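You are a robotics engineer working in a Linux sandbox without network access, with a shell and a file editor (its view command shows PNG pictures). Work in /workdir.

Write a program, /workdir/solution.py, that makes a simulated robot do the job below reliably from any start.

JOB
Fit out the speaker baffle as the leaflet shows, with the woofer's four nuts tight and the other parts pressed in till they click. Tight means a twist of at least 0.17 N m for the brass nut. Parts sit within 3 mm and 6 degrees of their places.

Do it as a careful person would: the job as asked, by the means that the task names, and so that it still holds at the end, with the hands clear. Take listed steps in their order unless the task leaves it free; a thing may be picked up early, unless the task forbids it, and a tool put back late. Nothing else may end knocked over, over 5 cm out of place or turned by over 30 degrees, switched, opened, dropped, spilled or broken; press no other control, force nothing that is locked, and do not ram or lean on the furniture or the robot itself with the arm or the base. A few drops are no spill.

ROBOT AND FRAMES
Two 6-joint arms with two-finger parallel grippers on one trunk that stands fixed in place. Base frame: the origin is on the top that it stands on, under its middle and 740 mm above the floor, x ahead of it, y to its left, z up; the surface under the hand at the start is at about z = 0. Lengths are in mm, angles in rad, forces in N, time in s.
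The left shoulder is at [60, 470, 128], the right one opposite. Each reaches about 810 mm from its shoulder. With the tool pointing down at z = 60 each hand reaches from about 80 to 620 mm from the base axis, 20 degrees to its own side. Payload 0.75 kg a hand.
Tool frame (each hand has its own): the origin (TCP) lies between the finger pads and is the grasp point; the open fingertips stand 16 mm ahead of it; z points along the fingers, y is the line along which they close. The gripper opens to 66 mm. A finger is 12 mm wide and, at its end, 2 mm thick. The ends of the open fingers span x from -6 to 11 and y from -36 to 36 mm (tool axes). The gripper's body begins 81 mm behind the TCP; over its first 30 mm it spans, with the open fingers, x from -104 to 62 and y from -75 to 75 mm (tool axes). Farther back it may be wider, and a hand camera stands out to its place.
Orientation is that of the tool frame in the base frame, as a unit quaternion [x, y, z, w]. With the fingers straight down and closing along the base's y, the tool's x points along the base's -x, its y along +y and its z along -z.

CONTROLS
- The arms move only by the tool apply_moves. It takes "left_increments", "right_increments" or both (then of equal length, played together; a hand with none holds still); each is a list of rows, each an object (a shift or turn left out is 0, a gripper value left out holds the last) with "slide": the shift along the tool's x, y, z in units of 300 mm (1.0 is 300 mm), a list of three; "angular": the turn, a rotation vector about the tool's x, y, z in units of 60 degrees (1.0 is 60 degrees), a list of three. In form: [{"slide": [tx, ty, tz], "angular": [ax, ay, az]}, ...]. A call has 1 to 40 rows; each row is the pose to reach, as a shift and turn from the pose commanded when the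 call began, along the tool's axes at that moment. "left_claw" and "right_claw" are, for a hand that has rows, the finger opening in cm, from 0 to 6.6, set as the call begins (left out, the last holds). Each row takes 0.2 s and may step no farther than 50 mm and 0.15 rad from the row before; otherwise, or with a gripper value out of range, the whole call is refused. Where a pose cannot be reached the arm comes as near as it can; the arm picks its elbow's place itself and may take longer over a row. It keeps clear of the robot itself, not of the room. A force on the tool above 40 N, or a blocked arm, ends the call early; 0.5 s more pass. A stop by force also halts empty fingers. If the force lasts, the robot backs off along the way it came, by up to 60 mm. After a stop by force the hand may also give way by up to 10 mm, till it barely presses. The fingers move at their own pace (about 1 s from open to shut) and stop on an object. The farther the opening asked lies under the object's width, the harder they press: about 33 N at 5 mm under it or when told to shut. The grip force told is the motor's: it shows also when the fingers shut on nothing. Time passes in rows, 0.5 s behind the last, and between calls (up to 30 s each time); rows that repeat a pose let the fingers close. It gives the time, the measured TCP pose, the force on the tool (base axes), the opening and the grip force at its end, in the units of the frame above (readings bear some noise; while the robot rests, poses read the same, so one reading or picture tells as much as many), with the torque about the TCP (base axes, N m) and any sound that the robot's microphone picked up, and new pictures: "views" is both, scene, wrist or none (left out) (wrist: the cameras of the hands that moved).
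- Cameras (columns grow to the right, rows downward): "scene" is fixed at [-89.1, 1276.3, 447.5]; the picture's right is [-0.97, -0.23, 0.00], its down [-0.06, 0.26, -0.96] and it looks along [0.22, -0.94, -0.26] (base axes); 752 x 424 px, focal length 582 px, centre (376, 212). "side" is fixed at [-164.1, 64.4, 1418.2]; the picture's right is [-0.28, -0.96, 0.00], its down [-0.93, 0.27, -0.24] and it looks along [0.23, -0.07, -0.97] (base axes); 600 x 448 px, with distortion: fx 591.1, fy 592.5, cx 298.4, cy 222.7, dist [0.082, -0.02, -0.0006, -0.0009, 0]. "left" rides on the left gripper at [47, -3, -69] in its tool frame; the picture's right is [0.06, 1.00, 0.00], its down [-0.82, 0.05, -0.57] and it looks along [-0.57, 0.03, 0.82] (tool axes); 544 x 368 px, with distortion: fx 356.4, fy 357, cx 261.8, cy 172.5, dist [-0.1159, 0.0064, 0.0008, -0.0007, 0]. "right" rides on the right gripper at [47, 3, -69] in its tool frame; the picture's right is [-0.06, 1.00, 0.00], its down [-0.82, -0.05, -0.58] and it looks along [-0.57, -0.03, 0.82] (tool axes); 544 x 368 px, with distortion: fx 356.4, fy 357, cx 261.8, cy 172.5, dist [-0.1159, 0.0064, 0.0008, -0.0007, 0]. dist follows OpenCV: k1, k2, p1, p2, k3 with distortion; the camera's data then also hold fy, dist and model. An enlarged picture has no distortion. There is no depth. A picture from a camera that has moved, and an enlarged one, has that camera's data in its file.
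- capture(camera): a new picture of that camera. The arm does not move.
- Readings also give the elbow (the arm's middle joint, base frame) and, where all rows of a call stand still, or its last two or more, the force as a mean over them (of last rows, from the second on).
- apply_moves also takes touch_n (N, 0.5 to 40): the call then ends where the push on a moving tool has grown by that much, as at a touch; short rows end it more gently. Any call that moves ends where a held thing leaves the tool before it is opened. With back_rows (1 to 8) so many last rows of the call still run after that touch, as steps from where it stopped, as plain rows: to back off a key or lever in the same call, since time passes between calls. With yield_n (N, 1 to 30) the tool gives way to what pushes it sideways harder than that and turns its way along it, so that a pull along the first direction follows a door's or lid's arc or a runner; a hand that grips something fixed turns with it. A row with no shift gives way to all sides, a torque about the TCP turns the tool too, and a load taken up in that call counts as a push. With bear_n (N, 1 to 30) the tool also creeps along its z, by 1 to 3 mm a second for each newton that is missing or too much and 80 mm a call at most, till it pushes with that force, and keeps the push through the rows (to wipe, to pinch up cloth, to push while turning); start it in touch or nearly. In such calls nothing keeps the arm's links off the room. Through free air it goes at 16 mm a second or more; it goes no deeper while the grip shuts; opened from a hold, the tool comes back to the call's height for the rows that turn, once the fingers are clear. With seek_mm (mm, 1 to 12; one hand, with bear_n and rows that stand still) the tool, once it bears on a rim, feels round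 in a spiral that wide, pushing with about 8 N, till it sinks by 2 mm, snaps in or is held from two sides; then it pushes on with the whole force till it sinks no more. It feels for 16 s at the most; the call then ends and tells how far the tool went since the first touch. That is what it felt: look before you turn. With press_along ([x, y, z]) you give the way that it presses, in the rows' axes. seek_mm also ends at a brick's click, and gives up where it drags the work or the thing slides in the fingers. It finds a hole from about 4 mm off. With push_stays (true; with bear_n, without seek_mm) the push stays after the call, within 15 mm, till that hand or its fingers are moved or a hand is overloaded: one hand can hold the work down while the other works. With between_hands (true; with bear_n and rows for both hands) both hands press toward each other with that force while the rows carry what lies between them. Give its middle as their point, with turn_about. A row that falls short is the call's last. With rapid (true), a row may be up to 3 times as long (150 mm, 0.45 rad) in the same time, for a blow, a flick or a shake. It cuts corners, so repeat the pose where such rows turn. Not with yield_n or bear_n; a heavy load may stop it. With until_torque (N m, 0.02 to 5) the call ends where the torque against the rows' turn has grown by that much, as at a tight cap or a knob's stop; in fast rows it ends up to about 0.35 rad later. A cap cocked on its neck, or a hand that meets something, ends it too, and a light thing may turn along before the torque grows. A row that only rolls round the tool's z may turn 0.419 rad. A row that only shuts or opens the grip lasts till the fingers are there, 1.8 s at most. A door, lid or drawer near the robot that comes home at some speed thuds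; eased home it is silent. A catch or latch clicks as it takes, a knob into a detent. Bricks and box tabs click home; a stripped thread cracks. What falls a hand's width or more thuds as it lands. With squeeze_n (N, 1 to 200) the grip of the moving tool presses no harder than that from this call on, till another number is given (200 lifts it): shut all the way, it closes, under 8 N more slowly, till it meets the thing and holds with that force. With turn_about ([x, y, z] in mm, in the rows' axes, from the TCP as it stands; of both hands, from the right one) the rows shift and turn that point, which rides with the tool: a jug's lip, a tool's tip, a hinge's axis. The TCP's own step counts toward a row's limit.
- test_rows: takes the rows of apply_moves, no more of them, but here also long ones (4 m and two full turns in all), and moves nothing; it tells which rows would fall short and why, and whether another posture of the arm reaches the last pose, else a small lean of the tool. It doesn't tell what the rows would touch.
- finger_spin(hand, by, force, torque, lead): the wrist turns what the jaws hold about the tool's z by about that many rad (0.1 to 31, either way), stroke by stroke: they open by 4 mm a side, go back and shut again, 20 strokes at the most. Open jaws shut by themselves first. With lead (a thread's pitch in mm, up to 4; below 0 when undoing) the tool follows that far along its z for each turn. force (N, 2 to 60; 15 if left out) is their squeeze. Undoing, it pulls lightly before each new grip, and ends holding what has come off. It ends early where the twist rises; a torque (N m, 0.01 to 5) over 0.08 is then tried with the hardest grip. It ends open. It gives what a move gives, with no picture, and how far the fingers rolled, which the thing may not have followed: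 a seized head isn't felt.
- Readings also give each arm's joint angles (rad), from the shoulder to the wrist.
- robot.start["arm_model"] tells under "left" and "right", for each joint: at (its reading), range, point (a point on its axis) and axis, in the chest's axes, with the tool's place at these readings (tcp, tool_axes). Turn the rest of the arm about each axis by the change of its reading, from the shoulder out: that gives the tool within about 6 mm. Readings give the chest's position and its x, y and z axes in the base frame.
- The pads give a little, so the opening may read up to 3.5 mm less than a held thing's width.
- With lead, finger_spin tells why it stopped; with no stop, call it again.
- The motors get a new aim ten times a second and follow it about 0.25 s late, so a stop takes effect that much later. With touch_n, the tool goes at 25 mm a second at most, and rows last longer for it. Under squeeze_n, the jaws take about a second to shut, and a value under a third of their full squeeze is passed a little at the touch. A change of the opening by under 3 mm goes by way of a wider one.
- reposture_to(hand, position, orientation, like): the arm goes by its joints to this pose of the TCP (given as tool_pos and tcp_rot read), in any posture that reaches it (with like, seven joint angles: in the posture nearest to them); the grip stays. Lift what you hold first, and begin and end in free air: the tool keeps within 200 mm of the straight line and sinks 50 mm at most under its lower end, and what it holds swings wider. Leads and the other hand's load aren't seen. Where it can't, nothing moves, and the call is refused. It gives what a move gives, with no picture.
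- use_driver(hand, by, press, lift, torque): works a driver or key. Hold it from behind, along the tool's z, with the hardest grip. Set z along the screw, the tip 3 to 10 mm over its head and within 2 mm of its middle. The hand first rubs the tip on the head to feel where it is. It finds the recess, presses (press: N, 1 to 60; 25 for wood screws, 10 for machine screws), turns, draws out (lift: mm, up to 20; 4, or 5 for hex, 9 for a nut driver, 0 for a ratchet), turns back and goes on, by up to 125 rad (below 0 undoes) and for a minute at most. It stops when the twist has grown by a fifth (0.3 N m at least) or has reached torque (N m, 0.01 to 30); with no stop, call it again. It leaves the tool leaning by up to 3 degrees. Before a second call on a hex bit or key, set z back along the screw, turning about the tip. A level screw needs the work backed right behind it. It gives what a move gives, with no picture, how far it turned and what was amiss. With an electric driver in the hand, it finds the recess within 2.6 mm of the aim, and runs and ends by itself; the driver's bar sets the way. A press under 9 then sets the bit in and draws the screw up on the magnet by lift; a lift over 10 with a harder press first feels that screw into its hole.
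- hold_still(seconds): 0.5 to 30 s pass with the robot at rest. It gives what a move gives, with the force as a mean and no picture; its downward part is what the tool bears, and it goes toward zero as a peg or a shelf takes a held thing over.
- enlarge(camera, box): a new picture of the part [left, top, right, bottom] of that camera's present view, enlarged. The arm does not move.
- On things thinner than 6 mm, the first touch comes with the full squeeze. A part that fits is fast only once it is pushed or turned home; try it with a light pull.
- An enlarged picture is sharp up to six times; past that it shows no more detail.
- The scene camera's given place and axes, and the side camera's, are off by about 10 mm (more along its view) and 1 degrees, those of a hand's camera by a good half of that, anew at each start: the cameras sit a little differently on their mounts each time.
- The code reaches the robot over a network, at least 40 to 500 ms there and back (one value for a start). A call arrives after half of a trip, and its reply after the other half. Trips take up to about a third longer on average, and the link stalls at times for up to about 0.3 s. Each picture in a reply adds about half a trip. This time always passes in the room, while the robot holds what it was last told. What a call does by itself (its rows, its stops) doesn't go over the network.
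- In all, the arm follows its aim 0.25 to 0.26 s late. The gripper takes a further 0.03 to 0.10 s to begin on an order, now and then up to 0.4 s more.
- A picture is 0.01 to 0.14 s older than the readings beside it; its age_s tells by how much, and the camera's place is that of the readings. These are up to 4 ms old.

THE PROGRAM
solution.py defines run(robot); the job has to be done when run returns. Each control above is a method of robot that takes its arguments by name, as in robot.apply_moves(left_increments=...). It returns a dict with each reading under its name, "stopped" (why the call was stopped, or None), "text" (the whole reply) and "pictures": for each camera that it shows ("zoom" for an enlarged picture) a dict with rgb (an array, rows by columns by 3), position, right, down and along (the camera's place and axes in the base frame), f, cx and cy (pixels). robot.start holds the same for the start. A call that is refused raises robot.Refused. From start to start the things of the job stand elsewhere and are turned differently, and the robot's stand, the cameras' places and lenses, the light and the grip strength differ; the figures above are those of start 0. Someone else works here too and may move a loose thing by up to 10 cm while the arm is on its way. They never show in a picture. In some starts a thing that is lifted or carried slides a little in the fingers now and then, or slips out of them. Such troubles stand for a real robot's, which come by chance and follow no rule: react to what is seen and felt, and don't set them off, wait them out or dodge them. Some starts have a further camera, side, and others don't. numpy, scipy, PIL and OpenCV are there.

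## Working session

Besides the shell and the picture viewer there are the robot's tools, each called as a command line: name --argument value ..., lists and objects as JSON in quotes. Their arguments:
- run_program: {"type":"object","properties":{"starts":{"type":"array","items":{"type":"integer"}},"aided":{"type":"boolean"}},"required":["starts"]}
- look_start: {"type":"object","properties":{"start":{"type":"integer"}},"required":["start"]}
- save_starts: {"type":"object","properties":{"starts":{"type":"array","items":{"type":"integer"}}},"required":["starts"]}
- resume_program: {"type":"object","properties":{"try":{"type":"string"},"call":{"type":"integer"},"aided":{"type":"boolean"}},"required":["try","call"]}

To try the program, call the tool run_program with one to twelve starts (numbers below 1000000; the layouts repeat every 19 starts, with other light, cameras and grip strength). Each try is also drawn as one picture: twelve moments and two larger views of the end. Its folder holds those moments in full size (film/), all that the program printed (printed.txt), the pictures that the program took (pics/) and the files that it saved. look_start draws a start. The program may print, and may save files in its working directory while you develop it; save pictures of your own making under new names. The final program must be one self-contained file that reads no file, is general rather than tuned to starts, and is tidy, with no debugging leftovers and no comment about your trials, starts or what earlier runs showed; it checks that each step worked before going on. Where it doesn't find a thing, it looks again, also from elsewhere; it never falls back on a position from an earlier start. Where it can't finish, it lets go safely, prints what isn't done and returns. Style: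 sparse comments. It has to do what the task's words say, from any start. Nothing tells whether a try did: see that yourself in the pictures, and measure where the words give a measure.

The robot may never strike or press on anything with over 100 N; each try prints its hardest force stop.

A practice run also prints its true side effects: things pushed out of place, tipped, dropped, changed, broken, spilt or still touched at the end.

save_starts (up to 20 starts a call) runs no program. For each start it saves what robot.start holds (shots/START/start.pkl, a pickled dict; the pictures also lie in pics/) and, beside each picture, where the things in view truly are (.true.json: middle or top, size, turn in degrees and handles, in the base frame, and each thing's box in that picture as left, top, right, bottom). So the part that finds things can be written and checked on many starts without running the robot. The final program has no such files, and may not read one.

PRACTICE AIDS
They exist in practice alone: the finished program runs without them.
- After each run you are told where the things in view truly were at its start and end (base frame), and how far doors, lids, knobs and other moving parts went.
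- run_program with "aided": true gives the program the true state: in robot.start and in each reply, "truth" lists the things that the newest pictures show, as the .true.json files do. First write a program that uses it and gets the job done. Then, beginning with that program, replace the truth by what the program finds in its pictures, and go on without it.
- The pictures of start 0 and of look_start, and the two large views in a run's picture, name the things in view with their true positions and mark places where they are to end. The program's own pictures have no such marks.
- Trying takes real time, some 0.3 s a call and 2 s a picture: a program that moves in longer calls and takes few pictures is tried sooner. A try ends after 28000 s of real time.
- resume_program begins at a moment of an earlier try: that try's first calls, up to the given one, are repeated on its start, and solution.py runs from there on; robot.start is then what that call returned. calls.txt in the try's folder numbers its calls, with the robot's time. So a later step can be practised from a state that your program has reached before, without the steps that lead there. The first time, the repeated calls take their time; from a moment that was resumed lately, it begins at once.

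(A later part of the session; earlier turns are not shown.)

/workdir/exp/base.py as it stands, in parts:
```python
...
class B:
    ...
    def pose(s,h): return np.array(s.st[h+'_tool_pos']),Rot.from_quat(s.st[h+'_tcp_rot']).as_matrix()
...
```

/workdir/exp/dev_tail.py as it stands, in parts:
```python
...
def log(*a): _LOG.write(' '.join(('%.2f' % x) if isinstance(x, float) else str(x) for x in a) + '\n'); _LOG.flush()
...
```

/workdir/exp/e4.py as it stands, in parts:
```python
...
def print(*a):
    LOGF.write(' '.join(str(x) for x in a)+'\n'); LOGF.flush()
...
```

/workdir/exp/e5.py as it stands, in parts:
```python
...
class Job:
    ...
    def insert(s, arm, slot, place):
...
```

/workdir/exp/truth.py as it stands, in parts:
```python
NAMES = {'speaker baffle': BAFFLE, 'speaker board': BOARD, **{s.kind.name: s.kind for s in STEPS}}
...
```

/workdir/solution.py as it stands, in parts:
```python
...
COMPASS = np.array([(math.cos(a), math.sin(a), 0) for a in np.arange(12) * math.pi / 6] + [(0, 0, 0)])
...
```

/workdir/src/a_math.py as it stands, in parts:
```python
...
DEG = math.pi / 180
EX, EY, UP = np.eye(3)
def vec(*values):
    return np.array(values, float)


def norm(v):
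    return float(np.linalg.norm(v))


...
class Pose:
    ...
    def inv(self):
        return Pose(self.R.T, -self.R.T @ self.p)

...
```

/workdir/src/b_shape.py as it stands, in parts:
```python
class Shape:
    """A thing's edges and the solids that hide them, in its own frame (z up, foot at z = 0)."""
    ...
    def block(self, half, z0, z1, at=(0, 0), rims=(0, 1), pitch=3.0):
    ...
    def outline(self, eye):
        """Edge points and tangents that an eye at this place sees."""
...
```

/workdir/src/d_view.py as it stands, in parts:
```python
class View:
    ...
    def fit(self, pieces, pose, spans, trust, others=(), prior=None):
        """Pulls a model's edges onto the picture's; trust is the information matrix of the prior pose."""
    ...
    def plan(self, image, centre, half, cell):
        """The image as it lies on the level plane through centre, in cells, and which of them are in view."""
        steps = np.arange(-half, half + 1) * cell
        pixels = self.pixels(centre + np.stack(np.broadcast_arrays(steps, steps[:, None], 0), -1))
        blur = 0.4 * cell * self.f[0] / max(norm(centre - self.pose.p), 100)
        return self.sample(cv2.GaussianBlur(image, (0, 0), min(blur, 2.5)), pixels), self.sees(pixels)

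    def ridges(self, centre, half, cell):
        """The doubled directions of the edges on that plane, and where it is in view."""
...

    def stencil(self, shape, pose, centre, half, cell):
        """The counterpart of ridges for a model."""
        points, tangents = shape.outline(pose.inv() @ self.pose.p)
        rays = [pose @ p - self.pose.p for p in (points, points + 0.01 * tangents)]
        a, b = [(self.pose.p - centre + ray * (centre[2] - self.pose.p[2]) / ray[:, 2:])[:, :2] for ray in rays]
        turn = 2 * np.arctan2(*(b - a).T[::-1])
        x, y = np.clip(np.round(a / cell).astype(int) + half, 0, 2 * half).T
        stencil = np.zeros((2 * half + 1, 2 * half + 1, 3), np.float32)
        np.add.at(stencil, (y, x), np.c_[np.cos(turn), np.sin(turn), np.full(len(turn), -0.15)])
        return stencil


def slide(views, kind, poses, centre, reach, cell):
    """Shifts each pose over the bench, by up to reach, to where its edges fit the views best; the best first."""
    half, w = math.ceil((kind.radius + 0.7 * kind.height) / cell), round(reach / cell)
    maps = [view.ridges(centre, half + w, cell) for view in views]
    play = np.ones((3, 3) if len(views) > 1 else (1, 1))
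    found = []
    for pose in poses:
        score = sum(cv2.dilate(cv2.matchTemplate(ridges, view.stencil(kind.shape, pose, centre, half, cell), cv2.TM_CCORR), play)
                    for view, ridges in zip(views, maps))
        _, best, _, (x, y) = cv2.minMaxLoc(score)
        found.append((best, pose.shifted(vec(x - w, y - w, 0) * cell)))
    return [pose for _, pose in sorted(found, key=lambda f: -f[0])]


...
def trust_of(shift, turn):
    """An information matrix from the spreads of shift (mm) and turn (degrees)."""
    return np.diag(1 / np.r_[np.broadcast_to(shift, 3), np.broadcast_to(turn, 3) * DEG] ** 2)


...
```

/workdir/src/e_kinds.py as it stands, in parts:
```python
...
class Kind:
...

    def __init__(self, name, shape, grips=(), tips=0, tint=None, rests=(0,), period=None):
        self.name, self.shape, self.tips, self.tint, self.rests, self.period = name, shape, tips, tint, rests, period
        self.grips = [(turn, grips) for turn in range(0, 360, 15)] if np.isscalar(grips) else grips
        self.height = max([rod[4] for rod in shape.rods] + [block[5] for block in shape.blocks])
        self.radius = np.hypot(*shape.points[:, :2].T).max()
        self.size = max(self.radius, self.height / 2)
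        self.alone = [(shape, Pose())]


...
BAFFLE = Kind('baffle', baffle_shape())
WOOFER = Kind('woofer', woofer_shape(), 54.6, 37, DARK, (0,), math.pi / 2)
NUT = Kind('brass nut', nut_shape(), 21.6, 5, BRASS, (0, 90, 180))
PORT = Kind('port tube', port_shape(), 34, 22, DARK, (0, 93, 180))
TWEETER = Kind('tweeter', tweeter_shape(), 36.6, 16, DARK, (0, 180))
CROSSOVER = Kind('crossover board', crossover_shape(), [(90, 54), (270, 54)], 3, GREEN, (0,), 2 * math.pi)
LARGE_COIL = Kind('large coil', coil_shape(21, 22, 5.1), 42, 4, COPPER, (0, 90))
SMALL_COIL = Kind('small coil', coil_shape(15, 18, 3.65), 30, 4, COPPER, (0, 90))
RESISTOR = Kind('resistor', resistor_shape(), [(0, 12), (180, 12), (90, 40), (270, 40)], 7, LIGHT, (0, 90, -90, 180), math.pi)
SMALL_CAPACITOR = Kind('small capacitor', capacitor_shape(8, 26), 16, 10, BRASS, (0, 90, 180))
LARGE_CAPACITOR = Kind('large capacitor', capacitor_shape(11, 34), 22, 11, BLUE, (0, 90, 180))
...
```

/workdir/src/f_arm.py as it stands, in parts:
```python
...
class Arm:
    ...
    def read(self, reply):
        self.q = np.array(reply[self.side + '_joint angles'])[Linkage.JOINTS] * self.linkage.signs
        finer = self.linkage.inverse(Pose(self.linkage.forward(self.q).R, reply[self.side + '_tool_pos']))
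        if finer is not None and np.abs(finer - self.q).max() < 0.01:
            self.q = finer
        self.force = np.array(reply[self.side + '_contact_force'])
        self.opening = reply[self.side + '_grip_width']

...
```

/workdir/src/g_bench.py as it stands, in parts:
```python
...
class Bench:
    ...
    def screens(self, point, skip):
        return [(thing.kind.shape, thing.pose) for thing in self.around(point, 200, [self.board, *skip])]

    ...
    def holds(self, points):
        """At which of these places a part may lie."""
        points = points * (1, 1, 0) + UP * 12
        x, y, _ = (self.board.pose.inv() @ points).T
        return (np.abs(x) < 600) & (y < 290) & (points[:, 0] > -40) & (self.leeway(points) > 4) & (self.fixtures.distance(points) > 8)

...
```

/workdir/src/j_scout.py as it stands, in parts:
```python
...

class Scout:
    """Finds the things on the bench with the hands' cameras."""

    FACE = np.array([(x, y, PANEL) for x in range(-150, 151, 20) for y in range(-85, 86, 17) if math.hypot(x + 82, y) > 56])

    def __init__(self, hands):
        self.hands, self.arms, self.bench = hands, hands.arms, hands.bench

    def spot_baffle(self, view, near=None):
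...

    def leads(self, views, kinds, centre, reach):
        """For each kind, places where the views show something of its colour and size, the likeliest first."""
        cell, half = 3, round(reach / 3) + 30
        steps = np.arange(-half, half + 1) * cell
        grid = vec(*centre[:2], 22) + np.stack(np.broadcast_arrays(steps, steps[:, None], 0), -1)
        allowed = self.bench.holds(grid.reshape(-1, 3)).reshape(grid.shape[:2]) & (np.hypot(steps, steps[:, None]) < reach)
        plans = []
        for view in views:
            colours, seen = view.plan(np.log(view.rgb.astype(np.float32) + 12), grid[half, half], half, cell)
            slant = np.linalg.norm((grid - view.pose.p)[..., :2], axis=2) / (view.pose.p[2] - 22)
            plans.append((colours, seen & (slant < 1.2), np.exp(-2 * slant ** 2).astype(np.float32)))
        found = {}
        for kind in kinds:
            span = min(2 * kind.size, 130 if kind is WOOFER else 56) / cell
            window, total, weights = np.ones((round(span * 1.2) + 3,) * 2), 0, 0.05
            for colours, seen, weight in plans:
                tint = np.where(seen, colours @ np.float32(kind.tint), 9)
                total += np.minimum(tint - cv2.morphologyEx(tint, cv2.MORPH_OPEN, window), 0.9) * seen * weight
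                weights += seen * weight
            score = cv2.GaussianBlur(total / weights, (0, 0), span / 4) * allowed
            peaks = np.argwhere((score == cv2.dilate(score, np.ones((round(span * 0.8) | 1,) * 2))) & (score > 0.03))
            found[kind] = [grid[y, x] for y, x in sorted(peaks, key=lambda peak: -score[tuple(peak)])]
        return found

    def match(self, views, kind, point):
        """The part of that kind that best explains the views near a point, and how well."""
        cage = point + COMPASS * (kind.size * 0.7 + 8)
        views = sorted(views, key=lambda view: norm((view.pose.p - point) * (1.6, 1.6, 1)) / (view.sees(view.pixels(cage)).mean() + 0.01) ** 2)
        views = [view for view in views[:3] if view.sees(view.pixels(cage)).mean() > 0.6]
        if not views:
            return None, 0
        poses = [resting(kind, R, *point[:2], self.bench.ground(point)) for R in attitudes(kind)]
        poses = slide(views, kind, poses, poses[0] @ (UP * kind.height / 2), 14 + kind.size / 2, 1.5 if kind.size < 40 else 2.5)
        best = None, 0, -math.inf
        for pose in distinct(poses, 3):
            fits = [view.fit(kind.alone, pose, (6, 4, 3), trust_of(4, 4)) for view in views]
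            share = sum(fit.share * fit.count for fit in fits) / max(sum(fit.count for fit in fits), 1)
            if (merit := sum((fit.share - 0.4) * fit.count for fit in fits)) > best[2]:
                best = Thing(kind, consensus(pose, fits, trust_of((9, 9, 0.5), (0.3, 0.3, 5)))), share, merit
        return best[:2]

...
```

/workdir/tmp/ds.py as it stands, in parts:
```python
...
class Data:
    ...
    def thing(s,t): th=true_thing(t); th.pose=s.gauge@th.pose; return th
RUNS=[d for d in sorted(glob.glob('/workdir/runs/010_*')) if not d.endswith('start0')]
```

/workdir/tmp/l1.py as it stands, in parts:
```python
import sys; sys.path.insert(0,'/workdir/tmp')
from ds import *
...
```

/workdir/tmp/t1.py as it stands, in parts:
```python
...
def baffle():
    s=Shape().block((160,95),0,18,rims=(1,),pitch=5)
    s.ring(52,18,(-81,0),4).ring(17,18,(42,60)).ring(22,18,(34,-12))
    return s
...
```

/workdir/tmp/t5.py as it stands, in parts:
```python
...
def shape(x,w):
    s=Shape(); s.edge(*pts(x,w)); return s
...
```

```bash
cd /workdir && python3 - <<'EOF'
s=open('src/d_view.py').read()
s=s.replace('''    def stencil(self, shape, pose, centre, half, cell):
        """The counterpart of ridges for a model."""
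        points, tangents = shape.outline(pose.inv() @ self.pose.p)
        rays = [pose @ p - self.pose.p for p in (points, points + 0.01 * tangents)]
        a, b = [(self.pose.p - centre + ray * (centre[2] - self.pose.p[2]) / ray[:, 2:])[:, :2] for ray in rays]
''','''    def cast(self, points, centre):
        """Where points appear on that plane, from its centre."""
        rays = points - self.pose.p
        return (self.pose.p - centre + rays * (centre[2] - self.pose.p[2]) / np.minimum(rays[:, 2:], -20))[:, :2]

    def stencil(self, shape, pose, centre, half, cell):
        """The counterpart of ridges for a model."""
        points, tangents = shape.outline(pose.inv() @ self.pose.p)
        a, b = self.cast(pose @ points, centre), self.cast(pose @ (points + 0.01 * tangents), centre)
''')
s=s.replace("    maps = [view.ridges(centre, half + w, cell) for view in views]\n","    maps = [view.ridges(centre, half + w, cell) for view in views]\n    shape = kind.shape if cell < 1 else kind.rough\n").replace("view.stencil(kind.shape, pose, centre","view.stencil(shape, pose, centre")
open('src/d_view.py','w').write(s)
s=open('src/e_kinds.py').read()
s=s.replace("rests=(0,), period=None):","rests=(0,), period=None, rough=None):").replace("        self.alone = [(shape, Pose())]\n","        self.alone, self.rough = [(shape, Pose())], rough or shape\n")
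s=s.replace("LIGHT, (0, 90, -90, 180), math.pi)","LIGHT,\n                (0, 90, 180), math.pi, Shape().block((20, 6), 0, 15, pitch=1.5))")
open('src/e_kinds.py','w').write(s)
s=open('src/j_scout.py').read()
a=s.index('    def leads(self'); b=s.index('    def match(')
s=s[:a]+s[b:]
s=s.replace("fits = [view.fit(kind.alone, pose, (6, 4, 3), trust_of(4, 4)) for view in views]","fits = [view.fit([(kind.rough, Pose())], pose, (6, 4, 3), trust_of(4, 4), others) for view in views]").replace("        best = None, 0, -math.inf\n","        best, others = (None, 0, -math.inf), self.bench.screens(point, [])\n")
s=s.replace('''class Scout:''','''class Mosaic:
    """Views of the bench laid over each other, without the things that are known."""

    CELL, HALF = 3, 210

    def __init__(self, views, bench):
        self.views, self.centre = views, bench.board.pose.p + UP * 22
        steps = np.arange(-self.HALF, self.HALF + 1) * self.CELL
        self.grid = self.centre + np.stack(np.broadcast_arrays(steps, steps[:, None], 0), -1)
        self.allowed = bench.holds(self.grid.reshape(-1, 3)).reshape(self.grid.shape[:2])
        self.plans = []
        for view in views:
            colours, seen = view.plan(np.log(view.rgb.astype(np.float32) + 12), self.centre, self.HALF, self.CELL)
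            slant = np.linalg.norm((self.grid - view.pose.p)[..., :2], axis=2) / (view.pose.p[2] - 22)
            self.plans.append((colours, (seen & (slant < 1.2)).astype(np.uint8), np.exp(-2 * slant ** 2).astype(np.float32)))
        for x, y, r, z0, z1 in bench.fixtures.rods:
            self.hide(np.vstack([vec(x, y, z) + COMPASS * (r + 5) for z in (z0, min(z1, 170))]))

    def hide(self, points):
        for view, (_, seen, _) in zip(self.views, self.plans):
            hull = cv2.convexHull((view.cast(points, self.centre) / self.CELL + self.HALF).round().astype(np.int32))
            cv2.fillConvexPoly(seen, hull, 0)
            cv2.polylines(seen, [hull], True, 0, 2)

    def leads(self, kind):
        """Places that show something of that kind's colour and size, and how strongly; the likeliest first."""
        span = min(2 * kind.size, 130 if kind is WOOFER else 56) / self.CELL
        window, total, weights = np.ones((round(span * 1.2) + 3,) * 2), 0, 0.15
        for colours, seen, weight in self.plans:
            tint = np.where(seen, colours @ np.float32(kind.tint), 9)
            total += np.minimum(tint - cv2.morphologyEx(tint, cv2.MORPH_OPEN, window), 0.9) * seen * weight
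            weights += seen * weight
        score = cv2.GaussianBlur(total / weights, (0, 0), span / 4) * self.allowed
        peaks = np.argwhere((score == cv2.dilate(score, np.ones((round(span * 0.8) | 1,) * 2))) & (score > 0.03))
        return sorted(((self.grid[y, x], score[y, x]) for y, x in peaks), key=lambda lead: -lead[1])


class Scout:''')
open('src/j_scout.py','w').write(s)
EOF
cat > tmp/d2.py <<'EOF'
import sys; sys.path.insert(0,'/workdir/tmp')
from ds import *
KINDS=[WOOFER,CROSSOVER,LARGE_COIL,SMALL_COIL,TWEETER,PORT,NUT,LARGE_CAPACITOR,RESISTOR,SMALL_CAPACITOR]
for d in RUNS[int(sys.argv[1])::2]:
    D=Data(d); t1=time.time(); M=Mosaic(D.views,D.bench); M.hide(D.bench.baffle.pose@BAFFLE.shape.points); TH=[D.thing(t) for t in D.T if NAMES[t['name']] in KINDS]
    print(d[-7:])
    for k in KINDS:
        o=[];c=[]; n=1+3*(k is NUT)
        for p,sc in M.leads(k)[:n+(4 if k.size<40 else 1)]:
            th,sh=D.scout.match(D.views,k,p)
            if th is None: o.append('--'); continue
            near=min(TH,key=lambda t:norm((t.middle-th.middle)[:2])); e=norm((near.middle-th.middle)[:2]); c.append((sh+sc/2,th))
            o.append(('[%.2f/%.2f e%d t%d/%d]'%(sh,sc,e,th.pose.tilt/DEG,near.pose.tilt/DEG) if near.kind is k and e<15 else '%.2f/%.2f%s'%(sh,sc,near.kind.name[0]+near.kind.name.split()[-1][:2] if e<near.kind.size+5 else '')))
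        for _,th in sorted(c,key=lambda c:-c[0])[:n]: M.hide(th.pose@k.shape.points); D.bench.parts.append(th)
        if k.size<40: print('  ',k.name[:9].ljust(9),*[x.replace('0.','.') for x in o])
    print('   %.0fs'%(time.time()-t1))
EOF
export OMP_NUM_THREADS=1; python3 tmp/d2.py 0 > tmp/o1 2>&1 & OMP_NUM_THREADS=1 python3 tmp/d2.py 1 > tmp/o2 2>&1; wait; cat tmp/o1 tmp/o2 | grep -v "coi "; cat tmp/o1 tmp/o2 | grep "coi " | cut -c1-60
```

```text
_start1
   tweeter   .30/.45ptu [.71/.39 e0 t0/0] .16/.38 .17/.33 .19/.30
   port tube [.57/.50 e0 t0/0] .21/.37 .19/.35 .18/.33 .28/.33
   brass nut [.81/.64 e0 t0/0] [.55/.56 e0 t89/90] [.88/.50 e0 t0/0] [.81/.50 e0 t0/0] .32/.23sca .53/.16lca .37/.08 .45/.08
   large cap [.66/.26 e1 t0/0] .30/.15rre .24/.08 .27/.07 .13/.07
   resistor  .39/.57 .51/.51 .38/.46 [.80/.45 e1 t90/90] .50/.43
   small cap [.50/.21 e1 t0/0] .34/.08 .26/.08 .37/.08rre .42/.07
   39s
start11
   tweeter   .31/.35ptu .13/.34 .21/.28 .15/.26 .19/.23
   port tube .33/.34 .33/.32ttw .23/.31 .34/.29 .20/.28
   brass nut [.79/.63 e0 t0/0] .40/.61sca [.79/.48 e0 t0/0] [.84/.45 e0 t0/0] [.80/.22 e0 t0/0] [.75/.14 e1 t0/0] .35/.13 .31/.12
   large cap [.70/.24 e0 t0/0] .29/.08 .28/.08 .29/.07 .30/.07ttw
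   resistor  .25/.64ttw .44/.59 .19/.53ttw .42/.50 .41/.50
   small cap [.46/.55 e1 t90/90] .31/.14 .35/.13 .41/.09 .42/.08
   39s
start15
   tweeter   .41/.53ptu [.54/.42 e1 t178/0] .18/.33 .30/.24 .20/.23
   port tube [.58/.50 e0 t0/0] .22/.34 .40/.30 .42/.25 .36/.24
   brass nut .40/.70sca [.74/.56 e0 t0/0] [.67/.40 e1 t0/0] [.71/.38 e0 t0/0] [.72/.33 e1 t0/0] .40/.10 .36/.07 .30/.06
   large cap .34/.21sca .35/.07 .26/.07 .20/.06 .21/.04
   resistor  .49/.45 .21/.42 .58/.42 [.45/.42 e8 t0/0] .43/.39
   small cap .34/.11 .53/.09lca .53/.08lca .37/.06 .28/.06
   43s
start18
   tweeter   .12/.34 .16/.33 .21/.30ptu .22/.30 .17/.27
   port tube [.25/.35 e5 t94/92] .30/.34 .31/.33 .37/.32ttw .17/.29lca
   brass nut [.81/.61 e1 t0/0] [.83/.60 e1 t0/0] .34/.47sca [.64/.22 e1 t0/0] [.54/.16 e1 t0/0] [.83/.16 e0 t0/0] [.83/.14 e0 t0/0] .23/.12
   large cap [.53/.14 e1 t0/0] .32/.11rre .33/.10 .46/.08bnu .32/.07
   resistor  .43/.50 .33/.47 .33/.46ptu .46/.46 .43/.45
   small cap [.59/.53 e0 t0/0] .38/.50bnu .26/.11 .40/.11 .25/.08
   46s
_start5
   tweeter   .25/.44 [.74/.40 e0 t0/0] .16/.34bnu .29/.28 .20/.23ptu
   port tube .28/.43 [.55/.36 e0 t93/94] .21/.33 .30/.30 .22/.27
   brass nut [.73/.67 e0 t0/0] [.71/.38 e0 t0/0] [.74/.18 e0 t0/0] .36/.16sca [.74/.15 e1 t0/0] .36/.14 .35/.12 .43/.09
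   large cap [.59/.22 e0 t0/0] .36/.08sca .33/.07 .27/.07 .32/.07
   resistor  .68/.44ptu .48/.42 .51/.40 .39/.39 .44/.39
   small cap [.52/.20 e1 t0/0] .25/.12 .27/.07bnu .26/.07bnu .36/.06
   41s
_start9
   tweeter   .32/.40ptu .17/.32 .14/.27 .09/.24 .14/.23bnu
   port tube .26/.32 .24/.28 .39/.28ttw .25/.26 .37/.26
   brass nut [.81/.63 e0 t0/0] [.79/.46 e1 t0/0] [.80/.39 e2 t0/0] [.78/.36 e1 t0/0] .35/.22sca .51/.08 .39/.08 .33/.08
   large cap .31/.09 [.55/.09 e1 t0/0] .27/.08 .27/.08 .26/.07
   resistor  .44/.50 [.79/.43 e1 t0/0] .36/.41 .56/.40 .45/.38
   small cap [.55/.27 e1 t179/0] .23/.10 .31/.08 .41/.07 .30/.07
   39s
start10
   tweeter   .15/.52 .24/.40ptu [.62/.32 e0 t0/0] .13/.29bnu .27/.28
   port tube .24/.50 [.50/.35 e0 t0/0] .41/.32 .32/.32 .20/.28
   brass nut [.81/.68 e1 t0/0] [.85/.67 e1 t0/0] [.88/.64 e0 t0/0] [.83/.63 e1 t0/0] .31/.11 .27/.11 .53/.09lca .42/.09
   large cap [.46/.22 e0 t0/0] .40/.07 .24/.06 .23/.06 .34/.05
   resistor  .39/.58 .48/.46 [.78/.45 e1 t177/0] .43/.43 .36/.42
   small cap [.43/.25 e2 t179/0] .27/.10 .32/.09 .40/.08 .33/.07
   37s
start14
   tweeter   .30/.35 .18/.33 .19/.31 [.72/.30 e0 t0/0] .24/.22
   port tube [.60/.45 e0 t0/0] .33/.36 .33/.33 .30/.32 .23/.31
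   brass nut [.85/.71 e1 t0/0] [.74/.66 e0 t0/0] [.80/.65 e0 t0/0] [.81/.62 e0 t0/0] .34/.34sca .50/.19lca .33/.12 .35/.09
   large cap .29/.27sca [.56/.18 e0 t0/0] .35/.13rre .29/.08 .20/.08
   resistor  [.69/.45 e0 t89/0] .46/.44 .50/.43 .47/.40 .44/.40
   small cap [.51/.35 e2 t179/0] .29/.12 .32/.10 .45/.08 .42/.08
   39s
start16
   tweeter   .28/.59ptu .18/.37 .15/.32 .21/.29 .19/.27rre
   port tube .33/.50ttw .27/.40 .20/.34 .34/.31lca .29/.28
   brass nut [.73/.49 e1 t0/0] [.82/.40 e1 t0/0] [.76/.39 e0 t0/0] [.78/.33 e1 t0/0] .39/.27sca .46/.20lca .37/.13 .44/.07
   large cap [.44/.50 e8 t89/90] .41/.23sca .36/.14rre .39/.11 .25/.10
   resistor  .37/.49 [.81/.49 e0 t179/0] .33/.45 .30/.40 .32/.39
   small cap [.58/.23 e0 t179/0] .32/.14 .35/.08 .33/.07 .35/.07
   45s
_start2
   tweeter   [.74/.32 e0 t0/0] .21/.31lca .15/.28 .16/.24 .28/.22
   port tube .23/.39 [.63/.38 e0 t0/0] .33/.37 .33/.36lca .20/.25
   brass nut [.84/.33 e0 t0/0] [.78/.31 e1 t0/0] [.77/.22 e0 t0/0] [.83/.14 e0 t0/0] .30/.13lca [.83/.12 e0 t0/0] .38/.12 .36/.07
   large cap [.52/.54 e0 t89/90] .53/.06bnu .32/.06 .43/.05 .32/.03
   resistor  .43/.51 .45/.51 .43/.51 [.83/.49 e0 t90/90] .49/.39
   small cap .42/.21bnu [.47/.15 e14 t178/0] .27/.12 .37/.09 .36/.06
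   43s
_start7
   tweeter   .12/.35 .11/.35 [.70/.34 e1 t0/0] .26/.29 .14/.28
   port tube .18/.35 .29/.35 .33/.30 .17/.27bnu .23/.26
   brass nut [.83/.69 e0 t0/0] [.78/.68 e0 t179/180] [.69/.64 e1 t0/0] [.87/.60 e0 t0/0] .37/.22sca .47/.12lca .51/.08 .31/.07
   large cap [.52/.21 e1 t0/0] .28/.06sca .29/.06 .23/.06 .22/.05
   resistor  .54/.42 .47/.42 .58/.40 .36/.39 .53/.37
   small cap [.52/.27 e0 t0/0] .40/.08rre .47/.08 .32/.06 .44/.05
   40s
   large coi [.81/.56 e0 t1/0] .34/.47sco .33/.25bnu .21/.25
   small coi [.79/.69 e0 t0/0] .53/.38 .41/.37bnu .29/.33bnu
   large coi .40/.58sco [.83/.51 e0 t0/0] .22/.18bnu .25/.14
   small coi [.77/.73 e0 t0/0] .38/.34sca .31/.32bnu .31/.30
   large coi [.86/.65 e0 t1/0] .28/.54sco .22/.30sca .19/.23
   small coi [.84/.75 e0 t0/0] .42/.41sca .29/.33bnu .41/.20
   large coi [.77/.79 e1 t1/0] .26/.46sco .28/.28 .30/.21rre
   small coi [.80/.71 e1 t0/0] .32/.41sca .38/.40bnu .32/.29
   large coi [.82/.65 e0 t0/0] .31/.40sco .26/.35bnu .43/.19
   small coi [.74/.62 e0 t0/0] .31/.46bnu .37/.19ttw .36/.18
   large coi [.77/.62 e1 t1/0] .29/.39sco .35/.21 .21/.21 .2
   small coi [.74/.56 e1 t0/0] .31/.35bnu .28/.31bnu .47/.29
   large coi [.80/.76 e0 t1/0] .31/.35sco .30/.25bnu .23/.24
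   small coi [.79/.50 e2 t1/0] .34/.39bnu .35/.36bnu .38/.32
   large coi [.82/.57 e0 t1/0] .30/.32sco .25/.28bnu .35/.25
   small coi [.78/.73 e0 t0/0] .26/.53bnu .23/.49bnu .37/.39
   large coi [.77/.76 e0 t0/0] .19/.27bnu .38/.20sco .22/.18
   small coi [.77/.53 e1 t0/0] .33/.46bnu .31/.32bnu .25/.28
   large coi [.75/.65 e2 t4/0] .28/.45sco .22/.26bnu .47/.19
   small coi [.78/.72 e0 t0/0] .40/.38 .31/.32bnu .37/.28bnu
   large coi .28/.63sco [.82/.41 e0 t0/0] .22/.30bnu .22/.26
   small coi [.46/.78 e0 t0/0] .30/.40bnu .38/.39bnu .37/.36
```

```bash
cd /workdir && ls && wc -l src/*.py src_old/* exp/*.py tmp/*.py | tail -80 && cat build.sh
```

```text
__pycache__
build.sh
dev.py
exp
lib.py
mont.py
pics
runs
shots
solution.py
src
src_old
start0
tmp
tools_m.py
    88 src/a_math.py
    88 src/b_shape.py
    47 src/c_kin.py
   173 src/d_view.py
   141 src/e_kinds.py
   284 src/f_arm.py
   118 src/g_bench.py
   101 src/h_plan.py
    87 src/i_hands.py
   127 src/j_scout.py
    88 src_old/a_math.py
    88 src_old/b_shape.py
    47 src_old/c_kin.py
   144 src_old/d_view.py
   110 src_old/e_kinds.py
   284 src_old/f_arm.py
   199 src_old/g_bench.py
   189 src_old/h_job.py
   189 src_old/h_job_keep.py
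    69 exp/base.py
    30 exp/dev_tail.py
    18 exp/e1.py
    19 exp/e2.py
    23 exp/e3.py
    45 exp/e4.py
   125 exp/e5.py
    93 exp/e6.py
    28 exp/e7.py
    13 exp/truth.py
    19 tmp/b1.py
    12 tmp/d1.py
    16 tmp/d2.py
    27 tmp/ds.py
    30 tmp/fake.py
    21 tmp/k.py
     9 tmp/k2.py
    15 tmp/l1.py
    46 tmp/sc.py
   150 tmp/sim.py
    20 tmp/sv.py
    48 tmp/t1.py
    18 tmp/t10.py
    16 tmp/t11.py
    54 tmp/t2.py
    20 tmp/t3.py
    28 tmp/t4.py
    60 tmp/t5.py
    78 tmp/t6.py
    40 tmp/t7.py
    46 tmp/t8.py
    26 tmp/t9.py
    75 tmp/v1.py
  3929 total
#!/bin/bash
# build.sh [extra files]: solution.py = src/*.py + extras
cat src/*.py "$@" > solution.py && python3 -m py_compile solution.py && wc -l solution.py
```

```bash
cd /workdir && cat src/a_math.py src/b_shape.py src/c_kin.py
```

```text
"""Fits out the speaker baffle as its leaflet shows. Lengths are in mm, angles in rad."""
import functools
import itertools
import math
from collections import namedtuple

import cv2
import numpy as np
from scipy import ndimage, optimize
from scipy.spatial.transform import Rotation

DEG = math.pi / 180
EX, EY, UP = np.eye(3)


def vec(*values):
    return np.array(values, float)


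def norm(v):
    return float(np.linalg.norm(v))


def unit(v):
    return v / max(norm(v), 1e-9)


def wrap(angle, period=2 * math.pi):
    return (angle + period / 2) % period - period / 2


def angle_between(a, b):
    return math.acos(np.clip(unit(a) @ unit(b), -1, 1))


def spin(rotvec):
    return cv2.Rodrigues(np.asarray(rotvec, float))[0]


def rotvec_of(matrix):
    return Rotation.from_matrix(matrix).as_rotvec()


def swing(a, b):
    """The shortest rotation that takes direction a to direction b."""
    axis = np.cross(a, b)
    if norm(axis) < 1e-9:
        axis = np.cross(a, EX if abs(a[0]) < 0.9 else EY)
    return spin(unit(axis) * angle_between(a, b))


class Pose:
    def __init__(self, R=None, p=(0, 0, 0)):
        self.R = np.eye(3) if R is None else R
        self.p = np.array(p, float)

    def __matmul__(self, other):
        if isinstance(other, Pose):
            return Pose(self.R @ other.R, self.R @ other.p + self.p)
        return np.asarray(other, float) @ self.R.T + self.p

    def inv(self):
        return Pose(self.R.T, -self.R.T @ self.p)

    def shifted(self, shift):
        return Pose(self.R, self.p + shift)

    def nudged(self, step):
        return Pose(spin(step[3:]) @ self.R, self.p + step[:3])

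    def minus(self, other):
        return np.r_[self.p - other.p, rotvec_of(self.R @ other.R.T)]

    @property
    def axis(self):
        return self.R[:, 2]

    @property
    def yaw(self):
        return math.atan2(self.R[1, 0] - self.R[0, 1], self.R[0, 0] + self.R[1, 1])

    @property
    def tilt(self):
        return angle_between(self.axis, UP)


def flat(x, y, z, yaw=0.0):
    return Pose(spin(UP * yaw), (x, y, z))


class Shape:
    """A thing's edges and the solids that hide them, in its own frame (z up, foot at z = 0)."""

    def __init__(self):
        self.points, self.tangents = np.zeros((0, 3)), np.zeros((0, 3))
        self.barrels, self.rods, self.blocks = [], [], []

    def edge(self, points, tangents):
        self.points = np.vstack([self.points, points])
        self.tangents = np.vstack([self.tangents, np.broadcast_to(tangents, np.shape(points))])
        return self

    def line(self, a, b, pitch=3.0):
        a, b = np.array(a, float), np.array(b, float)
        n = max(2, round(norm(b - a) / pitch))
        return self.edge(a + np.outer((np.arange(n) + 0.5) / n, b - a), unit(b - a))

    def ring(self, r, z, at=(0, 0), pitch=3.0):
        a = np.linspace(0, 2 * math.pi, max(8, round(2 * math.pi * r / pitch)), endpoint=False)
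        c, s = np.cos(a), np.sin(a)
        return self.edge(np.c_[at[0] + r * c, at[1] + r * s, z + 0 * a], np.c_[-s, c, 0 * a])

    def frame(self, half, z, at=(0, 0), pitch=3.0):
        corners = [(at[0] + i * half[0], at[1] + j * half[1], z) for i, j in ((1, 1), (-1, 1), (-1, -1), (1, -1))]
        for a, b in zip(corners, corners[1:] + corners[:1]):
            self.line(a, b, pitch)
        return self

    def rod(self, r, z0, z1, at=(0, 0), rims=(0, 1), pitch=3.0):
        self.rods.append((*at, r, z0, z1))
        self.barrels.append((*at, r, z0, z1, pitch))
        for end in rims:
            self.ring(r, (z0, z1)[end], at, pitch)
        return self

    def block(self, half, z0, z1, at=(0, 0), rims=(0, 1), pitch=3.0):
        self.blocks.append((at[0] - half[0], at[1] - half[1], z0, at[0] + half[0], at[1] + half[1], z1))
        for end in rims:
            self.frame(half, (z0, z1)[end], at, pitch)
        if z1 - z0 > 10:
            for i, j in itertools.product((-1, 1), repeat=2):
                x, y = at[0] + i * half[0], at[1] + j * half[1]
                self.line((x, y, z0 + 1), (x, y, z1 - 1), pitch)
        return self

    def outline(self, eye):
        """Edge points and tangents that an eye at this place sees."""
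        points, tangents = [self.points], [self.tangents]
        for x, y, r, z0, z1, pitch in self.barrels:
            d = math.hypot(eye[0] - x, eye[1] - y)
            n = int((z1 - z0) / pitch)
            if n and d > r and math.sqrt(d * d - r * r) > 0.2 * abs(eye[2] - z1):
                z = z0 + (np.arange(n) + 0.5) / n * (z1 - z0)
                for side in (-1, 1):
                    a = math.atan2(eye[1] - y, eye[0] - x) + side * math.acos(r / d)
                    points.append(np.c_[np.full(n, x + r * math.cos(a)), np.full(n, y + r * math.sin(a)), z])
                    tangents.append(np.tile(UP, (n, 1)))
        points, tangents = np.vstack(points), np.vstack(tangents)
        seen = ~self.hides(points, eye, -0.15)
        return points[seen], tangents[seen]

    def hides(self, points, eye, margin):
        """Which points lie behind the solids, grown by the margin."""
        ray = eye - points
        ray = np.where(np.abs(ray) < 1e-6, 1e-6, ray)
        hidden = np.zeros(len(points), bool)
        if self.rods:
            x, y, r, z0, z1 = np.array(self.rods).T[:, :, None]
            dx, dy = points[:, 0] - x, points[:, 1] - y
            a = ray[:, 0] ** 2 + ray[:, 1] ** 2
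            mid = -(dx * ray[:, 0] + dy * ray[:, 1]) / a
            half = np.sqrt(np.maximum(mid ** 2 - (dx ** 2 + dy ** 2 - (r + margin) ** 2) / a, 0))
            s0, s1 = (z0 - margin - points[:, 2]) / ray[:, 2], (z1 + margin - points[:, 2]) / ray[:, 2]
            enter = np.maximum(np.maximum(mid - half, np.minimum(s0, s1)), 0)
            hidden |= (enter < np.minimum(np.minimum(mid + half, np.maximum(s0, s1)), 1)).any(0)
        for box in self.blocks:
            s0, s1 = (np.array(box[:3]) - margin - points) / ray, (np.array(box[3:]) + margin - points) / ray
            hidden |= np.maximum(np.minimum(s0, s1).max(1), 0) < np.minimum(np.maximum(s0, s1).min(1), 1)
        return hidden

    def distance(self, points):
        """Each point's distance from the solids, negative inside."""
        gaps = [np.c_[np.hypot(points[:, 0] - x, points[:, 1] - y) - r, np.maximum(z0 - points[:, 2], points[:, 2] - z1)]
                for x, y, r, z0, z1 in self.rods]
        gaps += [np.maximum(box[:3] - points, points - box[3:]) for box in self.blocks]
        return np.min([np.linalg.norm(np.maximum(g, 0), axis=1) + np.minimum(g.max(1), 0) for g in gaps], axis=0)


class Linkage:
    """One arm's kinematics: waist, shoulder, elbow, forearm roll, wrist pitch, wrist roll."""

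    JOINTS = [0, 1, 3, 4, 5, 6]

    def __init__(self, model, chest):
        points = np.array(model['point']) + chest
        self.shoulder = points[1]
        self.upper = norm(points[3] - points[1])
        self.fore = norm(points[5] - points[3])
        self.hand = norm(np.add(model['tcp'], chest) - points[5])
        self.crank = angle_between(points[3] - points[1], UP) * np.sign(model['at'][1] + 0.2) - model['at'][1]
        mirror = np.sign(model['axis'][0][2])
        self.signs = vec(mirror, 1, 1, mirror, 1, mirror)
        self.limits = np.sort(np.array(model['range'])[self.JOINTS] * self.signs[:, None], axis=1)

    def links(self, q):
        """Elbow, wrist, the joints' axes and the tool's pose."""
        waist = spin(UP * q[0])
        elbow = self.shoulder + waist @ vec(math.sin(q[1] + self.crank), 0, math.cos(q[1] + self.crank)) * self.upper
        fore = waist @ spin(EY * (q[1] + q[2]))
        wrist = elbow + fore[:, 2] * self.fore
        rolled = fore @ spin(UP * q[3])
        R = rolled @ spin(EY * q[4]) @ spin(UP * q[5])
        axes = np.array([UP, waist[:, 1], waist[:, 1], fore[:, 2], rolled[:, 1], R[:, 2]])
        return elbow, wrist, axes, Pose(R, wrist + R[:, 2] * self.hand)

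    def forward(self, q):
        return self.links(q)[3]

    def inverse(self, tool, margin=0.0):
        """Joint angles, elbow up, or None where the pose is out of reach."""
        d = tool.p - tool.axis * self.hand - self.shoulder
        span = norm(d)
        if not abs(self.upper - self.fore) < span < self.upper + self.fore:
            return None
        q = np.zeros(6)
        q[0] = math.atan2(d[1], d[0])
        inner = math.acos((self.upper ** 2 + span ** 2 - self.fore ** 2) / (2 * self.upper * span))
        q[1] = angle_between(d, UP) - inner - self.crank
        q[2] = math.acos((span ** 2 - self.upper ** 2 - self.fore ** 2) / (2 * self.upper * self.fore)) + self.crank
        M = (spin(UP * q[0]) @ spin(EY * (q[1] + q[2]))).T @ tool.R
        q[3:] = math.atan2(M[1, 2], M[0, 2]), math.acos(np.clip(M[2, 2], -1, 1)), math.atan2(M[2, 1], -M[2, 0])
        inside = (q >= self.limits[:, 0] + margin).all() and (q <= self.limits[:, 1] - margin).all()
        return q if inside else None
```

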